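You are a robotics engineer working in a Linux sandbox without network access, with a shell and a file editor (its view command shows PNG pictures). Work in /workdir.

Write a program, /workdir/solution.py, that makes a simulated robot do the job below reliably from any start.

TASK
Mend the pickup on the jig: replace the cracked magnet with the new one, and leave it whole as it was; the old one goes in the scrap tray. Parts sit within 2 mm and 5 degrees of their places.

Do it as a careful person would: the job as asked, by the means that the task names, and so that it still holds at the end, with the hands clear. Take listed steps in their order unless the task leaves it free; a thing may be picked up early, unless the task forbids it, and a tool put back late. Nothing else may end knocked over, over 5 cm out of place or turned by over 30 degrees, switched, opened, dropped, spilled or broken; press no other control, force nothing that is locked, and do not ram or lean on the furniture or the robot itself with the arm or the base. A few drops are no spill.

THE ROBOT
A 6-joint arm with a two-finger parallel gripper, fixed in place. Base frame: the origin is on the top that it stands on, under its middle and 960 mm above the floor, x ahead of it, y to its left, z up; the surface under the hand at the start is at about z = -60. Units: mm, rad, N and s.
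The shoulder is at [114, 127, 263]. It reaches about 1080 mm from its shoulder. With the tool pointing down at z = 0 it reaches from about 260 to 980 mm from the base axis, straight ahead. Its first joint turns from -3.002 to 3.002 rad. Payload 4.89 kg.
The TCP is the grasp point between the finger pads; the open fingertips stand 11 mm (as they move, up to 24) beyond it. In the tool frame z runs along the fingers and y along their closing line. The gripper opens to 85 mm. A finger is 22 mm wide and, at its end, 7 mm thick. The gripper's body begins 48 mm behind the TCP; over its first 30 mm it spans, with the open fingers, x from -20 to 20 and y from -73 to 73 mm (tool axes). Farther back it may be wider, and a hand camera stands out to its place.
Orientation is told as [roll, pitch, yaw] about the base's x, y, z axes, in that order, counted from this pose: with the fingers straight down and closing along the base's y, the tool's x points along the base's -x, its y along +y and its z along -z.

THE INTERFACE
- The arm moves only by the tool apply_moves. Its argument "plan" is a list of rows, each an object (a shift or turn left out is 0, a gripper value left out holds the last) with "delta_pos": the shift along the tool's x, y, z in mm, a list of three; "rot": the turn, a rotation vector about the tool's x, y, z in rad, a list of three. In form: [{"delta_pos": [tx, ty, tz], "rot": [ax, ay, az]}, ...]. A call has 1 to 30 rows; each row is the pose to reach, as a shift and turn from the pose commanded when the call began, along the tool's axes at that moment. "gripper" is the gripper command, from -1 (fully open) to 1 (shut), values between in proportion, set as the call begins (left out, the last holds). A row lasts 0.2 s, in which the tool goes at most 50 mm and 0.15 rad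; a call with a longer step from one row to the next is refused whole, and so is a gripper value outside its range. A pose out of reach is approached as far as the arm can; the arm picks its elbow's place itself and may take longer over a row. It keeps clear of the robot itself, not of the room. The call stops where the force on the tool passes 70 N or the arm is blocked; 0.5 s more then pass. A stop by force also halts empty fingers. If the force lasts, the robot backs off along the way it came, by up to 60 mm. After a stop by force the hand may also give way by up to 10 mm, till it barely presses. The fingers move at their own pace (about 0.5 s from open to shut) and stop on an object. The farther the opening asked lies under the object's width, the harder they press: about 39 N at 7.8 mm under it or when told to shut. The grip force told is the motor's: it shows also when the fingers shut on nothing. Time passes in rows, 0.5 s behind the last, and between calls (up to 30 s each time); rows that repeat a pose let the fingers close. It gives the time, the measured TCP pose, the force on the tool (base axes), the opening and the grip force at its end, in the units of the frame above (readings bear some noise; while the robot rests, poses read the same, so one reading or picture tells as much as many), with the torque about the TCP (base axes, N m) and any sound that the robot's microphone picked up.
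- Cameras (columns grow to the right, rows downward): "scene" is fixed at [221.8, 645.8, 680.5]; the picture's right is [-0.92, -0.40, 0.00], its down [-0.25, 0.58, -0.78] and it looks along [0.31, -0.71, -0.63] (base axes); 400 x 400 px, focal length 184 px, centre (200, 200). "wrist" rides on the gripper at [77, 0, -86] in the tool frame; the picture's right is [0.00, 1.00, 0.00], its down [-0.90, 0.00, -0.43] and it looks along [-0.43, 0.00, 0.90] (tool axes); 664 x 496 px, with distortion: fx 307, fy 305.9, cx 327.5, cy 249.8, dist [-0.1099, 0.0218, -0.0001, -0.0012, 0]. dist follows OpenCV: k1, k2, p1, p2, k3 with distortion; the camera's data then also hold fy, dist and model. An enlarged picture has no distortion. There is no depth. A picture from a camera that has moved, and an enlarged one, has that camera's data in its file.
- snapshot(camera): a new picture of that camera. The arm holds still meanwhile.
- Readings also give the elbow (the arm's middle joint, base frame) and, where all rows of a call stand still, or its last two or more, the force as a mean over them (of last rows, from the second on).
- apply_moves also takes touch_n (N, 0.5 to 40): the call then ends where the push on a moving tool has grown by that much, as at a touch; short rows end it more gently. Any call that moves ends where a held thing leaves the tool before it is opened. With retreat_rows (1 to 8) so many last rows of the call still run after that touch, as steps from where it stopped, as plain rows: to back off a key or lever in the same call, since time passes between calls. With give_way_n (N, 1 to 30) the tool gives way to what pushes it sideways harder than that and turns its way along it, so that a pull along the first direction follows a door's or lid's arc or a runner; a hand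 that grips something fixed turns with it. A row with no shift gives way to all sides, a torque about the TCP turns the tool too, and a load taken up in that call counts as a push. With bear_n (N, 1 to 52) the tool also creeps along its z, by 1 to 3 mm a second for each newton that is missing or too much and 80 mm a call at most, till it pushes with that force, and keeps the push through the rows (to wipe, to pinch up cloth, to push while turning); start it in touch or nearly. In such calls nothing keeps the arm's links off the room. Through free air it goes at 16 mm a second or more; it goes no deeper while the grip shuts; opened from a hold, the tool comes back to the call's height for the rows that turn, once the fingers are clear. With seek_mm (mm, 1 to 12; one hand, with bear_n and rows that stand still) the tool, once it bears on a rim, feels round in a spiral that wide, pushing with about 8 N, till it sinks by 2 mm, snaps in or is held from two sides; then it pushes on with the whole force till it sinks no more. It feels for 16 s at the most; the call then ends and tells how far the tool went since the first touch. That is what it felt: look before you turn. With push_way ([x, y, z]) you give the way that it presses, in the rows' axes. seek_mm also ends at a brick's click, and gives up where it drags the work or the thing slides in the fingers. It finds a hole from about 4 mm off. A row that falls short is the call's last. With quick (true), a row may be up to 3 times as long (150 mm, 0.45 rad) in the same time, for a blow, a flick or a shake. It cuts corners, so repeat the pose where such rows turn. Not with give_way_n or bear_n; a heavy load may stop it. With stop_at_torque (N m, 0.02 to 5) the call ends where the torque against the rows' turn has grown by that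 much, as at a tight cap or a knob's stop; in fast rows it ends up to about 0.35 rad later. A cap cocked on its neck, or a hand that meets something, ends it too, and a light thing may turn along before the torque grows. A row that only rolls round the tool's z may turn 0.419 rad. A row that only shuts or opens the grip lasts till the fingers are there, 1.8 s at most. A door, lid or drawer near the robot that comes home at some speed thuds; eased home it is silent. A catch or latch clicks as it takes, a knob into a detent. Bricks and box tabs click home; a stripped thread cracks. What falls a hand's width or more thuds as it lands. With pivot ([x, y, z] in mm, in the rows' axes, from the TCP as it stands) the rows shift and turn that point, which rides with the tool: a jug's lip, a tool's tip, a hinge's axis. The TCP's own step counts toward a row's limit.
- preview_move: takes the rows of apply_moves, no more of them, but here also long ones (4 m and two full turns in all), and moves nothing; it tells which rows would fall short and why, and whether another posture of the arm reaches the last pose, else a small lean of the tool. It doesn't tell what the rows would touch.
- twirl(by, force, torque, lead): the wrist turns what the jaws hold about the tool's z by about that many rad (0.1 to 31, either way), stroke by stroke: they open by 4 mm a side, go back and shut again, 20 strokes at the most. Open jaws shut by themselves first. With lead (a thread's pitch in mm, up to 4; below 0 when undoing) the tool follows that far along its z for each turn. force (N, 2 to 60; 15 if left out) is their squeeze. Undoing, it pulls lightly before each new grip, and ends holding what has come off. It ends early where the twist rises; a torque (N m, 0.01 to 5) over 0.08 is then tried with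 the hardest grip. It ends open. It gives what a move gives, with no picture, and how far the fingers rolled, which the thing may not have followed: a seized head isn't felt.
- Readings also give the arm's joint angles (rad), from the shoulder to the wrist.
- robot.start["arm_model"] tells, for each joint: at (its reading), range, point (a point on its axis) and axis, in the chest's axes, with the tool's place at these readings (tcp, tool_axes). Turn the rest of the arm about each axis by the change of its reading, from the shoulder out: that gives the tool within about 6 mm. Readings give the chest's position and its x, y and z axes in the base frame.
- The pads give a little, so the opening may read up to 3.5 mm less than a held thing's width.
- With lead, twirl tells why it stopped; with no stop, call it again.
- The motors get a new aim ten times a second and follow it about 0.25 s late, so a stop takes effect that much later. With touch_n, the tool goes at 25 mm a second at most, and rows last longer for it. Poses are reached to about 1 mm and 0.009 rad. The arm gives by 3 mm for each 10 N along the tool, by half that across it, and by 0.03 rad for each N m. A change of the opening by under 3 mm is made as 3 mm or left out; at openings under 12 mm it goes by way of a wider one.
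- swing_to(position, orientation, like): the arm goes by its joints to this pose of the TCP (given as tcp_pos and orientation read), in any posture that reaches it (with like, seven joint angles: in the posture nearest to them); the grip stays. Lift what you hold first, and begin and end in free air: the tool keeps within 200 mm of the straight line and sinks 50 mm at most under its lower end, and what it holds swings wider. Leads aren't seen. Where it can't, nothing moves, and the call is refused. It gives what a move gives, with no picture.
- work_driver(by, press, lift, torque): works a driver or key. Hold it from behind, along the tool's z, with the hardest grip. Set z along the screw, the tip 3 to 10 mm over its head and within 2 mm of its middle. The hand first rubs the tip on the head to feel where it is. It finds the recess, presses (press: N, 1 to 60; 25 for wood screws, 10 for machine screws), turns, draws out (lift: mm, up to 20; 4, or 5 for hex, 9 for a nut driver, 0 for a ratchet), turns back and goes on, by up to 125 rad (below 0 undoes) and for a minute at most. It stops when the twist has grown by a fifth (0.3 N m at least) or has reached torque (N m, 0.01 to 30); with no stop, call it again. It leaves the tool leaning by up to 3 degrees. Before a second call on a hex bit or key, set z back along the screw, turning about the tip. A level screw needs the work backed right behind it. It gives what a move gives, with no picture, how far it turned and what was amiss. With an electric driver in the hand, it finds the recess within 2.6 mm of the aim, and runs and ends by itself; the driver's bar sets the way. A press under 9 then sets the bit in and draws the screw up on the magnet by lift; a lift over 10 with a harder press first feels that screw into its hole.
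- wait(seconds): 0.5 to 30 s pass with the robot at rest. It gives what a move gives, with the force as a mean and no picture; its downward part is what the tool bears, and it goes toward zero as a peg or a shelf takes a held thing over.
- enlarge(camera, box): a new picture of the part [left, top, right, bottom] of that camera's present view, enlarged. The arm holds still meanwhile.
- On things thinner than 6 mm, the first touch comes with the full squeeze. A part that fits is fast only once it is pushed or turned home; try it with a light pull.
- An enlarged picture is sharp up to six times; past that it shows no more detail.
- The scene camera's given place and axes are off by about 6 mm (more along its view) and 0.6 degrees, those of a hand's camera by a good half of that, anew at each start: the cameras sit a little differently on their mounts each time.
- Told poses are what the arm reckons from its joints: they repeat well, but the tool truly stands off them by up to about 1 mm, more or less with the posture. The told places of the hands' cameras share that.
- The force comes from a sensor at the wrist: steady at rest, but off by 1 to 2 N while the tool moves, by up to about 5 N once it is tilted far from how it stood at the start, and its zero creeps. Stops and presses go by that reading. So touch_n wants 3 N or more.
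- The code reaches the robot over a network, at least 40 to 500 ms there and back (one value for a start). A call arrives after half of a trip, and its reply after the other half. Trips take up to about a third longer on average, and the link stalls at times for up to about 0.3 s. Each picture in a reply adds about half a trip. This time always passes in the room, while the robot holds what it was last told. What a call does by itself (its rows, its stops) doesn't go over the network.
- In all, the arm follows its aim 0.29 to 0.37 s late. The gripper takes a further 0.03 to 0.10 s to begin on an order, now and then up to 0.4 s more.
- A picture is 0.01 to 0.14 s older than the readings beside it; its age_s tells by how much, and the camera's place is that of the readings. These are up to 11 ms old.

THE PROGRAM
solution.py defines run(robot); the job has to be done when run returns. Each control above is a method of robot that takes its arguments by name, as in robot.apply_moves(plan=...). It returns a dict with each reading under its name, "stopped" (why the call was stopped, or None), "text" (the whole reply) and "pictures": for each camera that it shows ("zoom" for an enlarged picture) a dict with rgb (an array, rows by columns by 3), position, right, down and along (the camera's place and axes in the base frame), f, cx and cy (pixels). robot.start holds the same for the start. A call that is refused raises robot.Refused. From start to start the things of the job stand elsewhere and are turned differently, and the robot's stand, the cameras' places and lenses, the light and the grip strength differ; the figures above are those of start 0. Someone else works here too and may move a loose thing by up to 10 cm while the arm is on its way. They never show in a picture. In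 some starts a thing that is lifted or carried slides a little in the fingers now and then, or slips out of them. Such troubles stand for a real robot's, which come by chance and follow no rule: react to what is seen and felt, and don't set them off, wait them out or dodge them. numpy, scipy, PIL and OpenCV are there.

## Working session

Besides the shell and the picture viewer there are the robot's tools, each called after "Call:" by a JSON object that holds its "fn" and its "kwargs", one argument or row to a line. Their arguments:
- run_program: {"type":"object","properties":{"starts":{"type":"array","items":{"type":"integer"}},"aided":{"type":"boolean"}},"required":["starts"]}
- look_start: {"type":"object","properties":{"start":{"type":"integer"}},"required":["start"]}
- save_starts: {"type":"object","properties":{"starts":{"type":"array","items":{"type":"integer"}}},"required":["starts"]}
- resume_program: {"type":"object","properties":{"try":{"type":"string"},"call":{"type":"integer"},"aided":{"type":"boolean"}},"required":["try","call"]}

Start 0 reads:
time: 0.0
tcp_pos: [454.3, -23.9, 230.7]
orientation: [0.0, 0.0, 0.0]
force: [0.0, 0.0, 0.0]
torque: [0.0, 0.0, 0.0]
grip_width: 85.2
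gripper_force: 0.2
joint angles: [-0.407, -0.138, 0.0, 2.278, 2.14, 1.571, -0.405]
elbow: [8.9, 30.0, 684.1]
chest position: [0.2, 0.1, 263.1]
chest axes: [[1.0, 0.0, 0.0], [0.0, 1.0, 0.0], [0.0, 0.0, 1.0]]
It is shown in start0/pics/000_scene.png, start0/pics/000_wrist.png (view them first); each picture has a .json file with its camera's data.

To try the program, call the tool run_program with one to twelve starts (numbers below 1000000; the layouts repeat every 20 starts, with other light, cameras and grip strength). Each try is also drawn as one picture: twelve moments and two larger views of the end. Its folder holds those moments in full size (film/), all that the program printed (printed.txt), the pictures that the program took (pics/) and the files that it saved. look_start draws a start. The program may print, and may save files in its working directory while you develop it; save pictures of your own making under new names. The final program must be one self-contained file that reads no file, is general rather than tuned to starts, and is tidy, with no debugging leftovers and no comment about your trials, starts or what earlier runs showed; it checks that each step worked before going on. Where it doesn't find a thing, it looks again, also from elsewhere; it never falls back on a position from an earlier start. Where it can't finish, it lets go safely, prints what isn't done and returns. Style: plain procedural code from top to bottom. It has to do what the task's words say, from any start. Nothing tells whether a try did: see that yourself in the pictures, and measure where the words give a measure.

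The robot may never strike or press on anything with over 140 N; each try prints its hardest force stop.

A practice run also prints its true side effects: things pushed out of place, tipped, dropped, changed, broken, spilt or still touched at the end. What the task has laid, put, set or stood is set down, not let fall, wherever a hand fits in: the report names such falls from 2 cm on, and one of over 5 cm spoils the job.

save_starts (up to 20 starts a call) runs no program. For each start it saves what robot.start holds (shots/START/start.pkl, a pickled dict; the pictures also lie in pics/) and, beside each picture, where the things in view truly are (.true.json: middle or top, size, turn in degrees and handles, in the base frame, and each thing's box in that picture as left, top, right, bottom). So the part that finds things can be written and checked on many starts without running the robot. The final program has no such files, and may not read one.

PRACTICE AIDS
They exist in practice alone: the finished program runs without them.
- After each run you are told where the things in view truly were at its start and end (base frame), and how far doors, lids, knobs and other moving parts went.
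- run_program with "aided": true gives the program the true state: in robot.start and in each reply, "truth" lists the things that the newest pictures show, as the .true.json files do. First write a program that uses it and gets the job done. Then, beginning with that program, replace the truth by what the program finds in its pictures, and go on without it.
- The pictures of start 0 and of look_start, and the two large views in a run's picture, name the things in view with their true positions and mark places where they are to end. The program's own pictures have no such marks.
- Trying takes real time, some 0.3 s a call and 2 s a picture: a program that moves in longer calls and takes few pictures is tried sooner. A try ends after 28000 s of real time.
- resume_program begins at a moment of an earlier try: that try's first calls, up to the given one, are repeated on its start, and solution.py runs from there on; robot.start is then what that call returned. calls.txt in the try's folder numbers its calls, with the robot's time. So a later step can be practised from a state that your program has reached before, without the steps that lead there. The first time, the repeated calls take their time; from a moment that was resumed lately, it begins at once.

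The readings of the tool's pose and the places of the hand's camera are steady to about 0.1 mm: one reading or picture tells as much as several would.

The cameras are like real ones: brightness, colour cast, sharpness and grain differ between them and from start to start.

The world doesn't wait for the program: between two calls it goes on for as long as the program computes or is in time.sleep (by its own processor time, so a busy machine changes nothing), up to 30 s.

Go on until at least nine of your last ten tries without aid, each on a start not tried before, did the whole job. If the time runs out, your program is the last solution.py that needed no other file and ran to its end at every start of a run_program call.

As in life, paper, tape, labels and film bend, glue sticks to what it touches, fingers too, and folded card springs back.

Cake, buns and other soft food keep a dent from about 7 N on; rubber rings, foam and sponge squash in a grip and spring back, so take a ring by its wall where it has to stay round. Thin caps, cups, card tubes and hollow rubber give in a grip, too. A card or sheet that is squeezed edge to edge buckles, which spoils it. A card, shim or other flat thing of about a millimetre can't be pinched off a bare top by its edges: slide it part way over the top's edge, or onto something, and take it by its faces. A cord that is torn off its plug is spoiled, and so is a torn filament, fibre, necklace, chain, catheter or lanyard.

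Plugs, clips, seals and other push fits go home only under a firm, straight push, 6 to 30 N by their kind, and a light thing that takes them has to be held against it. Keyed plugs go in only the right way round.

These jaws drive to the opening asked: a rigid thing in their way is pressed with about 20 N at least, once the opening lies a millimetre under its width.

```bash
cd /workdir; ls -laR . | head -50; cat start0/pics/*.json; nproc; free -g
```

```text
.:
total 16
drwxr-xr-x  4 agent agent 4096 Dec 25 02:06 .
drwxr-xr-x 22 root  root  4096 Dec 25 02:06 ..
drwxr-xr-x  2 agent agent 4096 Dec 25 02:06 pics
drwxr-xr-x  3 agent agent 4096 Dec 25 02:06 start0

./pics:
total 8
drwxr-xr-x 2 agent agent 4096 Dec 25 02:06 .
drwxr-xr-x 4 agent agent 4096 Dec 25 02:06 ..

./start0:
total 12
drwxr-xr-x 3 agent agent 4096 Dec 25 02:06 .
drwxr-xr-x 4 agent agent 4096 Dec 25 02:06 ..
drwxr-xr-x 2 agent agent 4096 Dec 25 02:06 pics

./start0/pics:
total 768
drwxr-xr-x 2 agent agent   4096 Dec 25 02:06 .
drwxr-xr-x 3 agent agent   4096 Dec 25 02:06 ..
-rw-r--r-- 1 agent agent    191 Jan  1  1970 000_scene.json
-rw-r--r-- 1 agent agent 268951 Jan  1  1970 000_scene.png
-rw-r--r-- 1 agent agent    274 Jan  1  1970 000_wrist.json
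-rw-r--r-- 1 agent agent 498307 Jan  1  1970 000_wrist.png
{"position": [221.8, 645.8, 680.5], "right": [-0.9174, -0.398, 0.0], "down": [-0.2495, 0.5752, -0.779], "along": [0.31, -0.7147, -0.627], "f": 183.7, "cx": 200.0, "cy": 200.0, "age_s": 0.015}{"position": [377.7, -23.8, 317.3], "right": [0.0003, 1.0, -0.0005], "down": [0.9025, -0.0001, 0.4306], "along": [0.4306, -0.0006, -0.9025], "f": 307.0, "cx": 327.5, "cy": 249.8, "fy": 305.9, "dist": [-0.1099, 0.0218, -0.0001, -0.0012, 0], "model": "radial", "age_s": 0.032}2
               total        used        free      shared  buff/cache   available
Mem:               3           0           3           0           0           3
Swap:              0           0           0
```

View /workdir/start0/pics/000_scene.png

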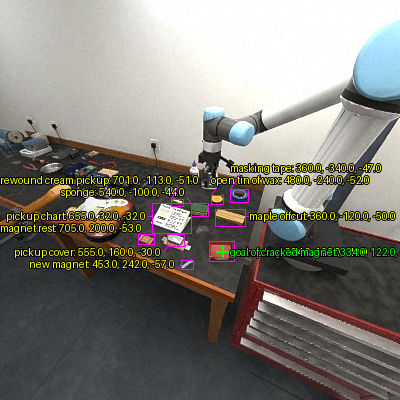

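View /workdir/start0/pics/000_wrist.png

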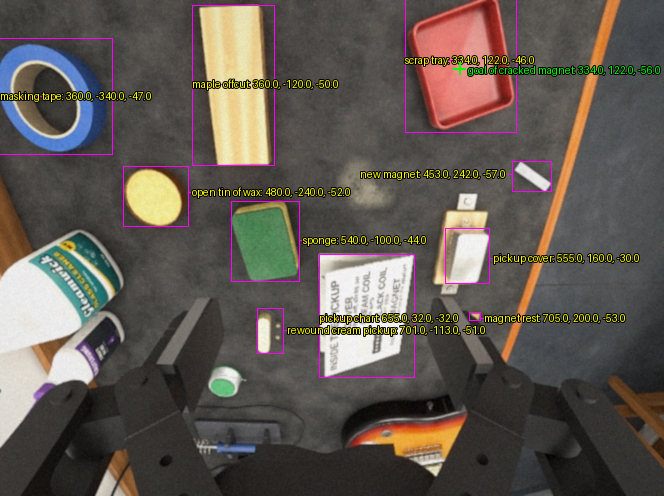

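Call:
{"fn": "save_starts", "kwargs": {
  "starts": [0,1,2,3,4,5,6,7,8,9,10,11,12,13,14,15,16,17,18,19]
}}

```text
shots/0: start.pkl, pics/000_scene.true.json, pics/000_wrist.true.json
shots/1: start.pkl, pics/000_scene.true.json, pics/000_wrist.true.json
shots/2: start.pkl, pics/000_scene.true.json, pics/000_wrist.true.json
shots/3: start.pkl, pics/000_scene.true.json, pics/000_wrist.true.json
shots/4: start.pkl, pics/000_scene.true.json, pics/000_wrist.true.json
shots/5: start.pkl, pics/000_scene.true.json, pics/000_wrist.true.json
shots/6: start.pkl, pics/000_scene.true.json, pics/000_wrist.true.json
shots/7: start.pkl, pics/000_scene.true.json, pics/000_wrist.true.json
shots/8: start.pkl, pics/000_scene.true.json, pics/000_wrist.true.json
shots/9: start.pkl, pics/000_scene.true.json, pics/000_wrist.true.json
shots/10: start.pkl, pics/000_scene.true.json, pics/000_wrist.true.json
shots/11: start.pkl, pics/000_scene.true.json, pics/000_wrist.true.json
shots/12: start.pkl, pics/000_scene.true.json, pics/000_wrist.true.json
shots/13: start.pkl, pics/000_scene.true.json, pics/000_wrist.true.json
shots/14: start.pkl, pics/000_scene.true.json, pics/000_wrist.true.json
shots/15: start.pkl, pics/000_scene.true.json, pics/000_wrist.true.json
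shots/16: start.pkl, pics/000_scene.true.json, pics/000_wrist.true.json
shots/17: start.pkl, pics/000_scene.true.json, pics/000_wrist.true.json
shots/18: start.pkl, pics/000_scene.true.json, pics/000_wrist.true.json
shots/19: start.pkl, pics/000_scene.true.json, pics/000_wrist.true.json
```

Call:
{"fn": "look_start", "kwargs": {
  "start": 1
}}

```text
time: 0.0
tcp_pos: [301.2, 420.8, 274.3]
orientation: [0.0, 0.0, -0.002]
force: [0.0, 0.0, 0.0]
torque: [0.0, 0.0, 0.0]
grip_width: 85.1
gripper_force: 0.1
joint angles: [0.771, 0.031, 0.0, 1.991, 2.023, 1.571, 0.773]
elbow: [65.1, 15.0, 688.0]
chest position: [-0.0, 0.1, 263.0]
chest axes: [[1.0, -0.0004, 0.0], [0.0004, 1.0, 0.0], [0.0, 0.0, 1.0]]
pictures: runs/002_start1/pics/000_scene.png, runs/002_start1/pics/000_wrist.png
```

```bash
cd /workdir; ls -R shots/0 runs; cat shots/0/pics/000_scene.true.json; echo; cat shots/0/pics/000_wrist.true.json; echo; python3 -c "
import pickle
d=pickle.load(open('shots/0/start.pkl','rb'))
for k,v in d.items():
    if k=='pictures':
        for c,p in v.items(): print(c,{a:(b if a!='rgb' else b.shape) for a,b in p.items()})
    else: print(k,repr(v))
"; python3 -V; pip list 2>/dev/null
```

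```text
runs:
002_start1

runs/002_start1:
pics

runs/002_start1/pics:
000_scene.json
000_scene.png
000_wrist.json
000_wrist.png

shots/0:
pics
start.pkl

shots/0/pics:
000_scene.json
000_scene.png
000_scene.true.json
000_wrist.json
000_wrist.png
000_wrist.true.json
{"time_s": 0.0, "things": [{"name": "new magnet", "centre": [453.0, 242.0, -57.0], "size": [57.0, 12.0, 5.0], "yaw": -118.0, "tilt": 0, "foot_top_z": [-60.0, -55.0], "box": [181, 260, 193, 269]}, {"name": "pickup cover", "centre": [555.0, 160.0, -30.0], "size": [70.0, 40.0, 18.0], "yaw": 180.0, "tilt": 0, "foot_top_z": [-39.0, -21.0], "box": [167, 234, 184, 246]}, {"name": "hum scrap", "top": [334.0, 122.0, -56.0], "size": [104.0, 84.0], "yaw": -158.0}, {"name": "sponge", "centre": [540.0, -100.0, -44.0], "corners": [[501.0, -137.0, -57.0], [589.0, -122.0, -57.0], [579.0, -63.0, -57.0], [491.0, -78.0, -43.0]], "top_z": -28.0, "box": [191, 203, 208, 216]}, {"name": "maple offcut", "centre": [360.0, -120.0, -50.0], "size": [160.0, 60.0, 20.0], "yaw": 180.0, "tilt": 0, "foot_top_z": [-60.0, -40.0], "box": [215, 209, 245, 226]}, {"name": "scrap tray", "centre": [334.0, 122.0, -46.0], "size": [110.0, 90.0, 28.0], "yaw": -158.0, "tilt": 0, "foot_top_z": [-60.0, -32.0], "box": [209, 241, 234, 261]}, {"name": "pickup chart", "centre": [655.0, 32.0, -32.0], "size": [180.0, 129.0, 55.0], "yaw": 180.0, "tilt": 0, "foot_top_z": [-60.0, -4.0], "box": [152, 203, 191, 233]}, {"name": "open tin of wax", "centre": [480.0, -240.0, -52.0], "size": [74.0, 74.0, 15.0], "yaw": 180.0, "tilt": 0, "foot_top_z": [-60.0, -45.0], "box": [211, 195, 223, 204]}, {"name": "rewound cream pickup", "centre": [701.0, -113.0, -51.0], "size": [84.0, 37.0, 17.0], "yaw": 174.0, "tilt": 0, "foot_top_z": [-60.0, -43.0], "box": [171, 199, 183, 206]},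 {"name": "masking tape", "centre": [360.0, -340.0, -47.0], "size": [112.0, 112.0, 25.0], "yaw": 180.0, "tilt": 0, "foot_top_z": [-60.0, -35.0], "box": [230, 189, 248, 202]}, {"name": "magnet rest", "centre": [705.0, 200.0, -53.0], "size": [72.0, 36.0, 13.0], "yaw": 180.0, "tilt": 0, "foot_top_z": [-60.0, -47.0], "box": [138, 234, 154, 244]}]}
{"time_s": 0.0, "things": [{"name": "new magnet", "centre": [453.0, 242.0, -57.0], "size": [57.0, 12.0, 5.0], "yaw": -118.0, "tilt": 0, "foot_top_z": [-60.0, -55.0], "box": [512, 161, 551, 191]}, {"name": "pickup cover", "centre": [555.0, 160.0, -30.0], "size": [70.0, 40.0, 18.0], "yaw": 180.0, "tilt": 0, "foot_top_z": [-39.0, -21.0], "box": [445, 228, 489, 283]}, {"name": "hum scrap", "top": [334.0, 122.0, -56.0], "size": [104.0, 84.0], "yaw": -158.0}, {"name": "sponge", "centre": [540.0, -100.0, -44.0], "corners": [[501.0, -137.0, -57.0], [589.0, -122.0, -57.0], [579.0, -63.0, -57.0], [491.0, -78.0, -43.0]], "top_z": -28.0, "box": [231, 201, 299, 281]}, {"name": "maple offcut", "centre": [360.0, -120.0, -50.0], "size": [160.0, 60.0, 20.0], "yaw": 180.0, "tilt": 0, "foot_top_z": [-60.0, -40.0], "box": [192, 5, 274, 165]}, {"name": "scrap tray", "centre": [334.0, 122.0, -46.0], "size": [110.0, 90.0, 28.0], "yaw": -158.0, "tilt": 0, "foot_top_z": [-60.0, -32.0], "box": [405, -9, 516, 132]}, {"name": "pickup chart", "centre": [655.0, 32.0, -32.0], "size": [180.0, 129.0, 55.0], "yaw": 180.0, "tilt": 0, "foot_top_z": [-60.0, -4.0], "box": [319, 254, 414, 377]}, {"name": "open tin of wax", "centre": [480.0, -240.0, -52.0], "size": [74.0, 74.0, 15.0], "yaw": 180.0, "tilt": 0, "foot_top_z": [-60.0, -45.0], "box": [123, 166, 188, 226]}, {"name": "rewound cream pickup", "centre": [701.0, -113.0, -51.0], "size": [84.0, 37.0, 17.0], "yaw": 174.0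, "tilt": 0, "foot_top_z": [-60.0, -43.0], "box": [257, 308, 283, 353]}, {"name": "masking tape", "centre": [360.0, -340.0, -47.0], "size": [112.0, 112.0, 25.0], "yaw": 180.0, "tilt": 0, "foot_top_z": [-60.0, -35.0], "box": [-6, 38, 112, 154]}, {"name": "magnet rest", "centre": [705.0, 200.0, -53.0], "size": [72.0, 36.0, 13.0], "yaw": 180.0, "tilt": 0, "foot_top_z": [-60.0, -47.0], "box": [469, 312, 480, 320]}]}
stopped None
text 'time: 0.0\ntcp_pos: [454.3, -23.9, 230.7]\norientation: [0.0, 0.0, 0.0]\nforce: [0.0, 0.0, 0.0]\ntorque: [0.0, 0.0, 0.0]\ngrip_width: 85.2\ngripper_force: 0.2\njoint angles: [-0.407, -0.138, 0.0, 2.278, 2.14, 1.571, -0.405]\nelbow: [8.9, 30.0, 684.1]\nchest position: [0.2, 0.1, 263.1]\nchest axes: [[1.0, 0.0, 0.0], [0.0, 1.0, 0.0], [0.0, 0.0, 1.0]]'
time 0.0
tcp_pos [454.3, -23.9, 230.7]
orientation [0.0, 0.0, 0.0]
force [0.0, 0.0, 0.0]
torque [0.0, 0.0, 0.0]
grip_width 85.2
gripper_force 0.2
joint angles [-0.407, -0.138, 0.0, 2.278, 2.14, 1.571, -0.405]
elbow [8.9, 30.0, 684.1]
chest position [0.2, 0.1, 263.1]
chest axes [[1.0, 0.0, 0.0], [0.0, 1.0, 0.0], [0.0, 0.0, 1.0]]
scene {'position': array([221.8, 645.8, 680.5]), 'right': array([-0.9174, -0.398 ,  0.    ]), 'down': array([-0.2495,  0.5752, -0.779 ]), 'along': array([ 0.31  , -0.7147, -0.627 ]), 'f': 183.7, 'cx': 200.0, 'cy': 200.0, 'age_s': 0.015, 'rgb': (400, 400, 3)}
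wrist {'position': array([377.7, -23.8, 317.3]), 'right': array([ 3.e-04,  1.e+00, -5.e-04]), 'down': array([ 9.025e-01, -1.000e-04,  4.306e-01]), 'along': array([ 4.306e-01, -6.000e-04, -9.025e-01]), 'f': 307.0, 'cx': 327.5, 'cy': 249.8, 'fy': 305.9, 'dist': array([-1.099e-01,  2.180e-02, -1.000e-04, -1.200e-03,  0.000e+00]), 'model': 'radial', 'age_s': 0.032, 'rgb': (496, 664, 3)}
arm_model {'at': [-0.40579, -0.13806, 0.0, 2.27783, 2.13977, 1.5708, -0.40561], 'range': [[-2.96706, 2.96706], [-1.65806, 1.95477], [0.0, 0.0], [0.03491, 2.86234], [-1.15192, 4.76475], [-2.96706, 2.96706], [-3.05433, 3.05433]], 'point': [[60.0, 0.0, 0.0], [114.5, 126.8, 0.0], [114.5, 126.8, 0.0], [9.0, 29.5, 421.0], [312.4, -100.9, 209.8], [362.6, 15.8, 209.8], [454.4, -23.7, 109.8]], 'axis': [[0.0, 0.0, 1.0], [0.3948, 0.9188, 0.0], [0.0, 0.0, 0.0], [0.3948, 0.9188, 0.0], [-0.3948, -0.9188, 0.0], [-0.9188, 0.3948, 0.0001], [-0.0001, 0.0, -1.0]], 'slides': [False, False, False, False, False, False, False], 'tcp': [454.4, -23.7, -32.3], 'tool_axes': [[-1.0, 0.0002, 0.0001], [0.0002, 1.0, 0.0], [-0.0001, 0.0, -1.0]]}
Python 3.13.15
```

View /workdir/runs/002_start1/pics/000_wrist.png

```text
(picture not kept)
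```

View /workdir/runs/002_start1/pics/000_scene.png

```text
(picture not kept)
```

```bash
cd /workdir; cat > tab.py <<'E'
import json,pickle
for s in range(20):
    d=pickle.load(open(f'shots/{s}/start.pkl','rb'))
    T={}
    for c in ['scene','wrist']:
        for t in json.load(open(f'shots/{s}/pics/000_{c}.true.json'))['things']:
            T[t['name']]=t
    p=d['pictures']
    print(s,d['tcp_pos'],d['orientation'],'scene',p['scene']['position'],p['scene']['f'],p['scene']['rgb'].shape,'wr',p['wrist']['f'],p['wrist']['rgb'].shape, p['wrist']['position']-d['tcp_pos'],p['wrist']['along'])
    for n,t in T.items():
        if n in('sponge','maple offcut','open tin of wax','masking tape','hum scrap'):continue
        print('    ',n,t.get('centre'),t.get('size'),t.get('yaw'),t.get('foot_top_z'))
E
python3 tab.py
```

```text
0 [454.3, -23.9, 230.7] [0.0, 0.0, 0.0] scene [221.8 645.8 680.5] 183.7 (400, 400, 3) wr 307.0 (496, 664, 3) [-76.6   0.1  86.6] [ 4.306e-01 -6.000e-04 -9.025e-01]
     new magnet [453.0, 242.0, -57.0] [57.0, 12.0, 5.0] -118.0 [-60.0, -55.0]
     pickup cover [555.0, 160.0, -30.0] [70.0, 40.0, 18.0] 180.0 [-39.0, -21.0]
     scrap tray [334.0, 122.0, -46.0] [110.0, 90.0, 28.0] -158.0 [-60.0, -32.0]
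     pickup chart [655.0, 32.0, -32.0] [180.0, 129.0, 55.0] 180.0 [-60.0, -4.0]
     rewound cream pickup [701.0, -113.0, -51.0] [84.0, 37.0, 17.0] 174.0 [-60.0, -43.0]
     magnet rest [705.0, 200.0, -53.0] [72.0, 36.0, 13.0] 180.0 [-60.0, -47.0]
1 [301.2, 420.8, 274.3] [0.0, 0.0, -0.002] scene [399.8 648.1 678.6] 158.7 (400, 400, 3) wr 307.0 (496, 664, 3) [-76.8   0.3  86.9] [ 4.286e-01 -7.000e-04 -9.035e-01]
     new magnet [698.0, 256.0, -57.0] [57.0, 12.0, 5.0] 139.0 [-60.0, -55.0]
     pickup cover [605.0, 160.0, -30.0] [70.0, 40.0, 18.0] 180.0 [-39.0, -21.0]
2 [504.9, -104.8, 236.4] [-0.002, 0.0, 0.0] scene [401.5 645.3 520.9] 180.7 (400, 400, 3) wr 307.0 (496, 664, 3) [-76.5  -0.1  86.9] [ 0.4299 -0.0023 -0.9029]
     new magnet [887.0, 175.0, -55.0] [57.0, 12.0, 5.0] -61.0 [-60.0, -49.0]
     pickup cover [755.0, 160.0, -30.0] [70.0, 40.0, 18.0] -180.0 [-39.0, -21.0]
     scrap tray [575.0, 56.0, -46.0] [110.0, 90.0, 28.0] -142.0 [-60.0, -32.0]
3 [384.2, 197.4, 231.2] [0.0, 0.0, 0.002] scene [ 53.8 646.4 681.6] 149.0 (400, 400, 3) wr 307.0 (496, 664, 3) [-76.9   0.1  86.5] [ 4.306e-01 -1.000e-04 -9.025e-01]
     new magnet [619.0, 92.0, -50.0] [57.0, 12.0, 5.0] 32.0 [-60.0, -40.0]
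     pickup cover [555.0, 110.0, -30.0] [70.0, 40.0, 18.0] 180.0 [-39.0, -21.0]
     scrap tray [390.0, 99.0, -46.0] [110.0, 90.0, 28.0] -166.0 [-60.0, -32.0]
     magnet rest [705.0, 150.0, -53.0] [72.0, 36.0, 13.0] 180.0 [-60.0, -47.0]
     pickup chart [655.0, -18.0, -32.0] [180.0, 129.0, 55.0] 180.0 [-60.0, -4.0]
4 [424.2, 366.3, 227.2] [0.0, 0.0, -0.002] scene [402.1 645.2 521.6] 180.7 (400, 400, 3) wr 307.0 (496, 664, 3) [-77.    0.1  86.5] [ 4.316e-01 -3.000e-04 -9.020e-01]
     new magnet [811.0, 187.0, -55.0] [57.0, 12.0, 5.0] 108.0 [-60.0, -49.0]
     pickup cover [655.0, 160.0, -30.0] [70.0, 40.0, 18.0] 180.0 [-39.0, -21.0]
     scrap tray [418.0, 134.0, -46.0] [110.0, 90.0, 28.0] 162.0 [-60.0, -32.0]
5 [419.7, 320.0, 292.2] [0.0, 0.002, 0.0] scene [ 51.5 497.8 678.9] 150.1 (400, 400, 3) wr 307.0 (496, 664, 3) [-76.9   0.5  86.6] [ 4.296e-01  5.000e-04 -9.030e-01]
     new magnet [568.0, 247.0, -57.0] [57.0, 12.0, 5.0] -121.0 [-60.0, -55.0]
     pickup cover [655.0, 160.0, -30.0] [70.0, 40.0, 18.0] 180.0 [-39.0, -21.0]
     scrap tray [486.0, 134.0, -46.0] [110.0, 90.0, 28.0] 159.0 [-60.0, -32.0]
6 [362.8, 497.6, 273.8] [-0.002, 0.001, 0.0] scene [ 53.  645.8 521.3] 183.1 (400, 400, 3) wr 307.0 (496, 664, 3) [-76.4  -0.2  86.6] [ 0.4276 -0.0025 -0.904 ]
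     new magnet [638.0, 297.0, -57.0] [57.0, 12.0, 5.0] -150.0 [-60.0, -55.0]
     pickup cover [605.0, 210.0, -30.0] [70.0, 40.0, 18.0] 180.0 [-39.0, -21.0]
7 [448.1, 352.9, 208.7] [0.0, 0.0, -0.002] scene [ 52.6 645.6 521.3] 186.6 (400, 400, 3) wr 307.0 (496, 664, 3) [-76.9  -0.1  86.6] [ 0.431  -0.0011 -0.9023]
     new magnet [664.0, 297.0, -53.0] [57.0, 12.0, 5.0] 142.0 [-55.0, -50.0]
     pickup cover [555.0, 260.0, -30.0] [70.0, 40.0, 18.0] 180.0 [-39.0, -21.0]
     scrap tray [387.0, 178.0, -46.0] [110.0, 90.0, 28.0] 176.0 [-60.0, -32.0]
     magnet rest [694.0, 318.0, -53.0] [72.0, 36.0, 13.0] -164.0 [-60.0, -47.0]
     pickup chart [655.0, 132.0, -32.0] [180.0, 129.0, 55.0] 180.0 [-60.0, -4.0]
8 [318.6, 477.8, 186.1] [-0.002, 0.002, -0.002] scene [ 52.9 497.2 519.9] 149.5 (400, 400, 3) wr 307.0 (496, 664, 3) [-77.1  -0.1  86.9] [ 4.309e-01 -9.000e-04 -9.024e-01]
     new magnet [813.0, 276.0, -57.0] [57.0, 12.0, 5.0] -88.0 [-60.0, -55.0]
     pickup cover [755.0, 210.0, -30.0] [70.0, 40.0, 18.0] 180.0 [-39.0, -21.0]
9 [559.6, -240.4, 240.9] [0.0, 0.0, -0.004] scene [ 54.3 498.6 520.4] 158.9 (400, 400, 3) wr 307.0 (496, 664, 3) [-77.1   0.1  86.6] [ 4.308e-01 -4.000e-04 -9.025e-01]
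     new magnet [603.0, 254.0, -57.0] [57.0, 12.0, 5.0] -40.0 [-60.0, -55.0]
     pickup cover [655.0, 160.0, -30.0] [70.0, 40.0, 18.0] 180.0 [-39.0, -21.0]
     rewound cream pickup [801.0, -113.0, -51.0] [84.0, 37.0, 17.0] 174.0 [-60.0, -43.0]
     scrap tray [415.0, 44.0, -46.0] [110.0, 90.0, 28.0] 165.0 [-60.0, -32.0]
     pickup chart [755.0, 32.0, -32.0] [180.0, 129.0, 55.0] 180.0 [-60.0, -4.0]
10 [625.8, 68.3, 238.1] [0.0, 0.0, 0.0] scene [402.6 497.5 679.6] 192.3 (400, 400, 3) wr 307.0 (496, 664, 3) [-76.7   0.1  86.5] [ 4.316e-01  5.000e-04 -9.021e-01]
     new magnet [570.0, 298.0, -57.0] [57.0, 12.0, 5.0] 45.0 [-60.0, -55.0]
     pickup cover [605.0, 210.0, -30.0] [70.0, 40.0, 18.0] 180.0 [-39.0, -21.0]
     pickup chart [705.0, 82.0, -32.0] [180.0, 129.0, 55.0] 180.0 [-60.0, -4.0]
     rewound cream pickup [751.0, -63.0, -51.0] [84.0, 37.0, 17.0] 174.0 [-60.0, -43.0]
     magnet rest [755.0, 250.0, -53.0] [72.0, 36.0, 13.0] 180.0 [-60.0, -47.0]
     scrap tray [434.0, 227.0, -46.0] [110.0, 90.0, 28.0] 152.0 [-60.0, -32.0]
     solder reel [860.0, -140.0, -45.0] [54.0, 72.0, 31.0] 180.0 [-60.0, -29.0]
11 [524.8, -174.0, 187.6] [-0.002, -0.002, -0.001] scene [223.4 646.2 521.3] 166.9 (400, 400, 3) wr 307.0 (496, 664, 3) [-77.3   0.5  86.6] [ 0.431  -0.0021 -0.9024]
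     new magnet [757.0, 314.0, -57.0] [57.0, 12.0, 5.0] 52.0 [-60.0, -55.0]
     pickup cover [755.0, 210.0, -30.0] [70.0, 40.0, 18.0] 180.0 [-39.0, -21.0]
     scrap tray [531.0, 166.0, -46.0] [110.0, 90.0, 28.0] -148.0 [-60.0, -32.0]
12 [481.2, 363.7, 222.2] [0.0, 0.0, -0.002] scene [ 52.9 647.6 519.6] 155.7 (400, 400, 3) wr 307.0 (496, 664, 3) [-76.8  -0.3  86.4] [ 4.295e-01  6.000e-04 -9.031e-01]
     new magnet [555.0, -19.0, -57.0] [57.0, 12.0, 5.0] 97.0 [-60.0, -55.0]
     pickup cover [705.0, 60.0, -30.0] [70.0, 40.0, 18.0] 180.0 [-39.0, -21.0]
     scrap tray [455.0, 94.0, -46.0] [110.0, 90.0, 28.0] -167.0 [-60.0, -32.0]
13 [489.2, -136.5, 209.5] [0.0, -0.002, 0.0] scene [223.3 496.5 520.8] 182.3 (400, 400, 3) wr 307.0 (496, 664, 3) [-76.2   0.   85.1] [ 4.321e-01 -2.000e-04 -9.018e-01]
     pickup cover [655.0, 110.0, -30.0] [70.0, 40.0, 18.0] 180.0 [-39.0, -21.0]
     pickup chart [755.0, -18.0, -32.0] [180.0, 129.0, 55.0] 180.0 [-60.0, -4.0]
     scrap tray [498.0, 158.0, -46.0] [110.0, 90.0, 28.0] 166.0 [-60.0, -32.0]
     rewound cream pickup [801.0, -163.0, -51.0] [84.0, 37.0, 17.0] 174.0 [-60.0, -43.0]
14 [602.7, 97.9, 266.5] [0.0, 0.0, -0.002] scene [222.5 495.7 681.2] 187.8 (400, 400, 3) wr 307.0 (496, 664, 3) [-76.8   0.3  86.8] [ 4.304e-01 -4.000e-04 -9.026e-01]
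     new magnet [869.0, 153.0, -57.0] [57.0, 12.0, 5.0] 101.0 [-60.0, -55.0]
     pickup cover [655.0, 60.0, -30.0] [70.0, 40.0, 18.0] 180.0 [-39.0, -21.0]
     scrap tray [492.0, 53.0, -46.0] [110.0, 90.0, 28.0] 178.0 [-60.0, -32.0]
     magnet rest [805.0, 100.0, -53.0] [72.0, 36.0, 13.0] 180.0 [-60.0, -47.0]
     pickup chart [755.0, -69.0, -32.0] [180.0, 129.0, 55.0] 180.0 [-60.0, -4.0]
15 [414.4, -143.6, 237.5] [0.0, 0.0, 0.0] scene [222.8 646.  680.9] 188.4 (400, 400, 3) wr 307.0 (496, 664, 3) [-76.8   0.   86.6] [ 4.302e-01  8.000e-04 -9.028e-01]
     new magnet [613.0, 194.0, -57.0] [57.0, 12.0, 5.0] -70.0 [-60.0, -55.0]
     pickup cover [555.0, 110.0, -30.0] [70.0, 40.0, 18.0] 180.0 [-39.0, -21.0]
     scrap tray [372.0, 66.0, -46.0] [110.0, 90.0, 28.0] 173.0 [-60.0, -32.0]
     pickup chart [655.0, -18.0, -32.0] [180.0, 129.0, 55.0] 180.0 [-60.0, -4.0]
     rewound cream pickup [701.0, -163.0, -51.0] [84.0, 37.0, 17.0] 174.0 [-60.0, -43.0]
16 [527.7, -69.2, 245.2] [0.0, 0.0, 0.0] scene [ 53.8 498.7 679.9] 175.6 (400, 400, 3) wr 307.0 (496, 664, 3) [-76.9   0.2  86.5] [ 0.4295 -0.0012 -0.903 ]
     new magnet [627.0, 207.0, -57.0] [57.0, 12.0, 5.0] 167.0 [-60.0, -55.0]
     pickup cover [705.0, 110.0, -30.0] [70.0, 40.0, 18.0] 180.0 [-39.0, -21.0]
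     scrap tray [487.0, -4.0, -46.0] [110.0, 90.0, 28.0] -145.0 [-60.0, -32.0]
     pickup chart [805.0, -18.0, -32.0] [180.0, 129.0, 55.0] 180.0 [-60.0, -4.0]
17 [522.4, 118.0, 211.3] [0.0, 0.0, -0.002] scene [ 52.2 645.7 680.9] 199.3 (400, 400, 3) wr 307.0 (496, 664, 3) [-77.2   0.2  86.3] [ 4.301e-01 -8.000e-04 -9.028e-01]
     new magnet [685.0, 125.0, -54.0] [57.0, 12.0, 5.0] -116.0 [-60.0, -47.0]
     pickup cover [755.0, 110.0, -30.0] [70.0, 40.0, 18.0] 180.0 [-39.0, -21.0]
     scrap tray [497.0, 141.0, -46.0] [110.0, 90.0, 28.0] -178.0 [-60.0, -32.0]
     pickup chart [855.0, -19.0, -32.0] [180.0, 129.0, 55.0] 180.0 [-60.0, -4.0]
18 [455.7, 310.1, 291.8] [0.0, 0.002, 0.0] scene [ 52.3 646.9 679.8] 154.7 (400, 400, 3) wr 307.0 (496, 664, 3) [-76.8   0.1  86.8] [ 4.278e-01  6.000e-04 -9.039e-01]
     new magnet [784.0, 188.0, -57.0] [57.0, 12.0, 5.0] 141.0 [-60.0, -55.0]
     pickup cover [655.0, 210.0, -30.0] [70.0, 40.0, 18.0] 180.0 [-39.0, -21.0]
     scrap tray [518.0, 112.0, -46.0] [110.0, 90.0, 28.0] 159.0 [-60.0, -32.0]
19 [430.6, -253.4, 282.3] [0.0, 0.0, 0.0] scene [223.4 646.4 521. ] 171.6 (400, 400, 3) wr 307.0 (496, 664, 3) [-76.5  -0.3  86.7] [ 4.299e-01  7.000e-04 -9.030e-01]
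     new magnet [741.0, 153.0, -57.0] [57.0, 12.0, 5.0] -33.0 [-60.0, -55.0]
     pickup cover [705.0, 60.0, -30.0] [70.0, 40.0, 18.0] 180.0 [-39.0, -21.0]
     scrap tray [495.0, -32.0, -46.0] [110.0, 90.0, 28.0] -154.0 [-60.0, -32.0]
```

```bash
cd /workdir; cat > lib.py <<'E'
import numpy as np, cv2, pickle
from scipy.spatial.transform import Rotation as Rot
R0=np.diag([-1.,1.,-1.])
def rot_of(rpy): return Rot.from_euler('xyz',rpy).as_matrix()@R0
def down(yaw=0,pitch=0,roll=0): return Rot.from_euler('xyz',[roll,pitch,yaw]).as_matrix()@R0
class Arm:
    def __init__(s,robot):
        s.r=robot; s.last=robot.start
        s.p=np.array(robot.start['tcp_pos'],float); s.R=rot_of(robot.start['orientation'])
    def go(s,p,R=None,step=45.,**kw):
        p=np.array(p,float); R=s.R if R is None else R
        d=s.R.T@(p-s.p); rv=Rot.from_matrix(s.R.T@R).as_rotvec()
        n=max(1,int(np.ceil(max(np.linalg.norm(d)/step,np.linalg.norm(rv)/0.14))))
        plan=[{'delta_pos':list(d*(i+1)/n),'rot':list(rv*(i+1)/n)} for i in range(n)]
        o=s.r.apply_moves(plan=plan,**kw); s.last=o
        if o['stopped']:
            s.p=np.array(o['tcp_pos'],float); s.R=rot_of(o['orientation'])
        else: s.p=p; s.R=R
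        print('go',np.round(p,1),'->',o['tcp_pos'],o['orientation'],o['force'],o['grip_width'],o['stopped'],list(o['pictures']))
        return o
    def cam_at(s,target,dist,R):
        al=R@np.array([-0.43,0,0.903]); c=np.array(target)-al*dist
        return s.go(c-R@np.array([77,0,-86.]),R)
E
cat lib.py > solution.py; cat >> solution.py <<'E'
def run(robot):
    a=Arm(robot)
    print(robot.start['truth'])
    P=np.array([555,160,-30.])
    o=a.cam_at([655,32,-32],260,down(0,0.445)); print(o['text']); print(o.keys())
    robot.snapshot(camera='wrist')
    robot.enlarge(camera='wrist',box=[180,100,480,400])
    a.cam_at(P,220,down(0,0.445))
    robot.snapshot(camera='wrist')
    o=robot.enlarge(camera='wrist',box=[200,100,460,360]); print(o['text']); print({k:v for k,v in o['pictures']['zoom'].items() if k!='rgb'},o['pictures']['zoom']['rgb'].shape)
    a.cam_at(P,190,down(0,0))
    robot.snapshot(camera='wrist')
    robot.enlarge(camera='wrist',box=[200,100,460,360])
    a.cam_at(P,190,down(-1.57,0))
    robot.snapshot(camera='wrist')
    robot.enlarge(camera='wrist',box=[200,100,460,360])
    a.cam_at([705,200,-53],190,down(-1.57,0))
    robot.snapshot(camera='wrist')
    robot.enlarge(camera='wrist',box=[200,100,460,360])
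    a.cam_at([453,242,-57],190,down(0,0))
    robot.snapshot(camera='wrist')
    robot.enlarge(camera='wrist',box=[250,170,410,330])
E
```

```text
(no output)
```

Call:
{"fn": "run_program", "kwargs": {
  "starts": [0],
  "aided": true
}}

```text
start 0: the program ran to its end; ended at 16 s after 18 calls; force stops 0; side effects: none; picture: runs/003_start0/film.png
truly, at the start (base frame, mm): new magnet middle [453.0, 242.0, -57.0], turned -118.0 degrees; pickup cover middle [555.0, 160.0, -30.0], turned 180.0 degrees; hum scrap top [334.0, 122.0, -56.0], turned -158.0 degrees; sponge middle [540.0, -100.0, -44.0]; maple offcut middle [360.0, -120.0, -50.0], turned 180.0 degrees; scrap tray middle [334.0, 122.0, -46.0], turned -158.0 degrees; pickup chart middle [655.0, 32.0, -32.0], turned 180.0 degrees; open tin of wax middle [480.0, -240.0, -52.0], turned 180.0 degrees; rewound cream pickup middle [701.0, -113.0, -51.0], turned 174.0 degrees; masking tape middle [360.0, -340.0, -47.0], turned 180.0 degrees; magnet rest middle [705.0, 200.0, -53.0], turned 180.0 degrees
truly, at the end (base frame, mm): new magnet middle [453.0, 242.0, -57.0], turned -118.0 degrees; pickup cover middle [555.0, 160.0, -30.0], turned 180.0 degrees; hum scrap top [334.0, 122.0, -56.0], turned -158.0 degrees; scrap tray middle [334.0, 122.0, -46.0], turned -158.0 degrees; magnet rest middle [705.0, 200.0, -53.0], turned 180.0 degrees; pickup chart middle [655.0, 32.0, -32.0], turned 180.0 degrees; sponge middle [540.0, -100.0, -44.0]; maple offcut middle [360.0, -120.0, -50.0], turned 180.0 degrees; rewound cream pickup middle [701.0, -113.0, -51.0], turned 174.0 degrees
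truly, parts that move: tone knob turns from 0 (shut) to 280 (open) degrees: 140 at the start, 140 to 140 on the way, 140 at the end
0.0], 'size': [160.0, 60.0, 20.0], 'yaw': 180.0, 'tilt': 0, 'foot_top_z': [-60.0, -40.0]}, {'name': 'scrap tray', 'centre': [334.0, 122.0, -46.0], 'size': [110.0, 90.0, 28.0], 'yaw': -158.0, 'tilt': 0, 'foot_top_z': [-60.0, -32.0]}, {'name': 'pickup chart', 'centre': [655.0, 32.0, -32.0], 'size': [180.0, 129.0, 55.0], 'yaw': 180.0, 'tilt': 0, 'foot_top_z': [-60.0, -4.0]}, {'name': 'open tin of wax', 'centre': [480.0, -240.0, -52.0], 'size': [74.0, 74.0, 15.0], 'yaw': 180.0, 'tilt': 0, 'foot_top_z': [-60.0, -45.0]}, {'name': 'rewound cream pickup', 'centre': [701.0, -113.0, -51.0], 'size': [84.0, 37.0, 17.0], 'yaw': 174.0, 'tilt': 0, 'foot_top_z': [-60.0, -43.0]}, {'name': 'masking tape', 'centre': [360.0, -340.0, -47.0], 'size': [112.0, 112.0, 25.0], 'yaw': 180.0, 'tilt': 0, 'foot_top_z': [-60.0, -35.0]}, {'name': 'magnet rest', 'centre': [705.0, 200.0, -53.0], 'size': [72.0, 36.0, 13.0], 'yaw': 180.0, 'tilt': 0, 'foot_top_z': [-60.0, -47.0]}]
go [687.6  32.  117.3] -> [687.4, 32.2, 116.7] [-0.005, 0.445, 0.0] [0.0, 0.5, -0.8] 85.2 None []
time: 1.9
tcp_pos: [687.4, 32.2, 116.7]
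orientation: [-0.005, 0.445, 0.0]
force: [0.0, 0.5, -0.8]
torque: [-0.06, 0.04, 0.03]
grip_width: 85.2
gripper_force: 0.1
joint angles: [-0.138, 0.75, 0.0, 1.342, 1.653, 1.635, -0.124]
elbow: [347.8, -33.2, 574.1]
joints allow a turn about the tool's z of: [3.142, -2.793]
chest position: [0.2, 0.1, 263.1]
chest axes: [[1.0, 0.0001, 0.0], [-0.0001, 1.0, 0.0], [0.0, 0.0, 1.0]]
dict_keys(['stopped', 'text', 'time', 'tcp_pos', 'orientation', 'force', 'torque', 'grip_width', 'gripper_force', 'joint angles', 'elbow', "joints allow a turn about the tool's z of", 'chest position', 'chest axes', 'truth', 'pictures'])
go [587.6 160.   79.3] -> [587.5, 160.4, 79.6] [0.0, 0.445, 0.002] [0.6, 0.4, -0.8] 85.2 None []
1.83 times; it has an f, cx and cy of its own
{'position': array([555.8, 160. , 190.9]), 'right': array([-0.0013,  1.    ,  0.0016]), 'down': array([ 1.    ,  0.0013, -0.001 ]), 'along': array([-0.0011,  0.0016, -1.    ]), 'f': 560.8, 'cx': 326.3, 'cy': 288.3, 'age_s': 0.016} (498, 664, 3)
go [550.3 160.   55.6] -> [550.7, 160.1, 55.7] [-0.002, 0.0, 0.0] [0.5, 0.0, -0.1] 85.2 None []
go [555.  164.7  55.6] -> [554.5, 165.3, 55.4] [-0.003, -0.002, -1.569] [0.0, -0.8, 0.1] 85.2 None []
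go [705.  204.7  32.6] -> [705.1, 205.3, 32.7] [-0.007, -0.002, -1.566] [0.0, -0.4, 0.0] 85.2 None []
go [448.3 242.   28.6] -> [448.4, 242.5, 29.4] [-0.001, -0.005, 0.0] [0.5, -0.3, -0.1] 85.2 None []
```

```bash
cd /workdir; ls -R runs/003_start0; cat runs/003_start0/calls.txt
```

```text
runs/003_start0:
calls.txt
film
film.png
pics
printed.txt
solution.py

runs/003_start0/film:
00_0s.png
01_0s.png
02_6s.png
03_6s.png
04_6s.png
05_6s.png
06_11s.png
07_11s.png
08_11s.png
09_11s.png
10_16s.png
11_16s.png

runs/003_start0/pics:
000_scene.json
000_scene.png
000_wrist.json
000_wrist.png
002_wrist.json
002_wrist.png
003_zoom.json
003_zoom.png
005_wrist.json
005_wrist.png
006_zoom.json
006_zoom.png
009_wrist.json
009_wrist.png
010_zoom.json
010_zoom.png
012_wrist.json
012_wrist.png
013_zoom.json
013_zoom.png
016_wrist.json
016_wrist.png
017_zoom.json
017_zoom.png
019_wrist.json
019_wrist.png
020_zoom.json
020_zoom.png
1 1.9 s apply_moves
2 2.0 s snapshot
3 2.3 s enlarge
4 3.9 s apply_moves
5 4.0 s snapshot
6 4.2 s enlarge
7 5.9 s apply_moves
8 6.0 s snapshot
9 6.2 s enlarge
10 9.5 s apply_moves
11 9.6 s snapshot
12 9.8 s enlarge
13 11.5 s apply_moves
14 11.6 s snapshot
15 11.8 s enlarge
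16 15.1 s apply_moves
17 15.2 s snapshot
18 15.4 s enlarge
```

View /workdir/runs/003_start0/film.png

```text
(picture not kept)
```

View /workdir/runs/003_start0/pics/003_zoom.png

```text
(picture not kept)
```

View /workdir/runs/003_start0/pics/006_zoom.png

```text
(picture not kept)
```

View /workdir/runs/003_start0/pics/013_zoom.png

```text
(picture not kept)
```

View /workdir/runs/003_start0/pics/017_zoom.png

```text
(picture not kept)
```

View /workdir/runs/003_start0/pics/020_zoom.png

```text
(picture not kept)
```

```bash
cd /workdir; cat lib.py > solution.py; cat >> solution.py <<'E'
def grip(a,w):
    o=a.r.apply_moves(plan=[{'delta_pos':[0,0,0],'rot':[0,0,0]}],gripper=float(np.clip(1-2*w/85,-1,1)))
    print('grip',w,o['grip_width'],o['gripper_force'],o['force']); return o
def run(robot):
    a=Arm(robot)
    a.go([470,20,-10],down())
    for w in [85,70,55,42,30,18,12,0]:
        a.go([470,20,-25],down())
        grip(a,w)
        o=a.go([470,20,-55],step=2,touch_n=4)
        o=robot.wait(seconds=0.5); print('   ',o['tcp_pos'],o['force'],o['grip_width'])
    a.go([470,20,30],down())
    grip(a,60)
    a.go([555,160,30],down())
    a.go([555,160,-13],down())
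    robot.snapshot(camera='wrist')
    o=grip(a,0)
    for z in range(-12,6,2):
        o=a.go([555,160,z]); print(o['text'].splitlines()[-1] if 'sound' not in o else o['sound'])
    a.go([555,160,40])
    robot.snapshot(camera='wrist')
    a.go([555,245,40])
    o=a.go([555,245,-40],step=5,touch_n=4); print(o['text'])
    grip(a,60)
    a.go([555,245,60])
    grip(a,85)
    P=np.array([555,160,-35.])
    a.cam_at(P,200,down(0,0.445))
    robot.enlarge(camera='wrist',box=[240,170,420,330])
    a.cam_at(P,170,down(0,0))
    robot.enlarge(camera='wrist',box=[240,170,420,330])
    a.cam_at(P,170,down(-1.57,0))
    robot.enlarge(camera='wrist',box=[240,170,420,330])
    a.cam_at(P,180,Rot.from_euler('z',-1.57).as_matrix()@down(0,-0.5))
    o=robot.enlarge(camera='wrist',box=[240,170,420,330])
    print(robot.snapshot(camera='wrist')['truth'])
E
```

```text
(no output)
```

Call:
{"fn": "run_program", "kwargs": {
  "starts": [0],
  "aided": true
}}

```text
start 0: the program ran to its end; ended at 84 s after 64 calls; force stops 0; side effects: none; picture: runs/004_start0/film.png
truly, at the start (base frame, mm): new magnet middle [453.0, 242.0, -57.0], turned -118.0 degrees; pickup cover middle [555.0, 160.0, -30.0], turned 180.0 degrees; hum scrap top [334.0, 122.0, -56.0], turned -158.0 degrees; sponge middle [540.0, -100.0, -44.0]; maple offcut middle [360.0, -120.0, -50.0], turned 180.0 degrees; scrap tray middle [334.0, 122.0, -46.0], turned -158.0 degrees; pickup chart middle [655.0, 32.0, -32.0], turned 180.0 degrees; open tin of wax middle [480.0, -240.0, -52.0], turned 180.0 degrees; rewound cream pickup middle [701.0, -113.0, -51.0], turned 174.0 degrees; masking tape middle [360.0, -340.0, -47.0], turned 180.0 degrees; magnet rest middle [705.0, 200.0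, -53.0], turned 180.0 degrees
truly, at the end (base frame, mm): new magnet middle [453.0, 242.0, -57.0], turned -118.0 degrees; black coil middle [555.0, 169.0, -29.0], turned 180.0 degrees; cream coil middle [555.0, 151.0, -29.0], turned 180.0 degrees; pickup cover middle [555.0, 244.0, -51.0], turned -180.0 degrees; hum scrap top [334.0, 122.0, -56.0], turned -158.0 degrees; magnet rest middle [705.0, 200.0, -53.0], turned 180.0 degrees; pickup chart middle [655.0, 32.0, -32.0], turned 180.0 degrees; scrap tray middle [334.0, 122.0, -46.0], turned -158.0 degrees; sponge middle [540.0, -100.0, -44.0]; maple offcut middle [360.0, -120.0, -50.0], turned 180.0 degrees
angles: [0.211, 0.754, 0.0, 2.009, 2.765, 1.569, 0.211]
elbow: [342.9, 67.9, 573.0]
joints allow a turn about the tool's z of: [2.793, -3.142]
chest position: [0.2, 0.1, 263.1]
chest axes: [[1.0, 0.0, 0.0], [0.0, 1.0, 0.0], [0.0, 0.0, 1.0]]
stopped in row 16: the force on the tool changed by as much as was asked; the commanded pose now lies on the row's line, as far along as the tool got
grip 60 60.4 0.1 [0.5, -0.3, 0.2]
go [555. 245.  60.] -> [554.5, 246.5, 59.6] [0.002, 0.0, 0.0] [-0.3, -0.7, -1.0] 60.4 None []
grip 85 85.2 0.0 [0.0, -0.2, -0.8]
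go [587.6 160.   54.3] -> [587.1, 160.9, 54.5] [0.002, 0.443, 0.0] [0.3, 0.7, -1.1] 85.2 None []
go [558.9 160.   32.5] -> [558.4, 161.5, 33.1] [-0.004, 0.0, -0.002] [0.3, 0.1, 0.0] 85.2 None []
go [555.  156.1  32.5] -> [554.5, 157.3, 32.8] [0.0, -0.002, -1.569] [0.6, -0.1, -0.4] 85.2 None []
go [555. 197.  32.] -> [555.1, 197.9, 32.1] [0.004, -0.504, -1.576] [-0.3, -0.3, 0.3] 85.2 None []
[{'name': 'new magnet', 'centre': [453.0, 242.0, -57.0], 'size': [57.0, 12.0, 5.0], 'yaw': -118.0, 'tilt': 0, 'foot_top_z': [-60.0, -55.0]}, {'name': 'black coil', 'centre': [555.0, 169.0, -29.0], 'size': [65.0, 18.0, 11.0], 'yaw': 180.0, 'tilt': 1, 'foot_top_z': [-34.0, -23.0]}, {'name': 'cream coil', 'centre': [555.0, 151.0, -29.0], 'size': [65.0, 18.0, 11.0], 'yaw': 180.0, 'tilt': 1, 'foot_top_z': [-34.0, -23.0]}, {'name': 'pickup cover', 'centre': [555.0, 244.0, -51.0], 'size': [70.0, 40.0, 18.0], 'yaw': -180.0, 'tilt': 0, 'foot_top_z': [-60.0, -42.0]}, {'name': 'hum scrap', 'top': [334.0, 122.0, -56.0], 'size': [104.0, 84.0], 'yaw': -158.0}, {'name': 'magnet rest', 'centre': [705.0, 200.0, -53.0], 'size': [72.0, 36.0, 13.0], 'yaw': 180.0, 'tilt': 0, 'foot_top_z': [-60.0, -47.0]}, {'name': 'pickup chart', 'centre': [655.0, 32.0, -32.0], 'size': [180.0, 129.0, 55.0], 'yaw': 180.0, 'tilt': 0, 'foot_top_z': [-60.0, -4.0]}, {'name': 'scrap tray', 'centre': [334.0, 122.0, -46.0], 'size': [110.0, 90.0, 28.0], 'yaw': -158.0, 'tilt': 0, 'foot_top_z': [-60.0, -32.0]}, {'name': 'sponge', 'centre': [540.0, -100.0, -44.0], 'corners': [[501.0, -137.0, -57.0], [589.0, -122.0, -57.0], [579.0, -63.0, -57.0], [491.0, -78.0, -43.0]], 'top_z': -28.0}, {'name': 'rewound cream pickup', 'centre': [701.0, -113.0, -51.0], 'size': [84.0, 37.0, 17.0], 'yaw': 174.0, 'tilt': 0, 'foot_top_z': [-60.0, -43.0]},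 {'name': 'maple offcut', 'centre': [360.0, -120.0, -50.0], 'size': [160.0, 60.0, 20.0], 'yaw': 180.0, 'tilt': 0, 'foot_top_z': [-60.0, -40.0]}]
```

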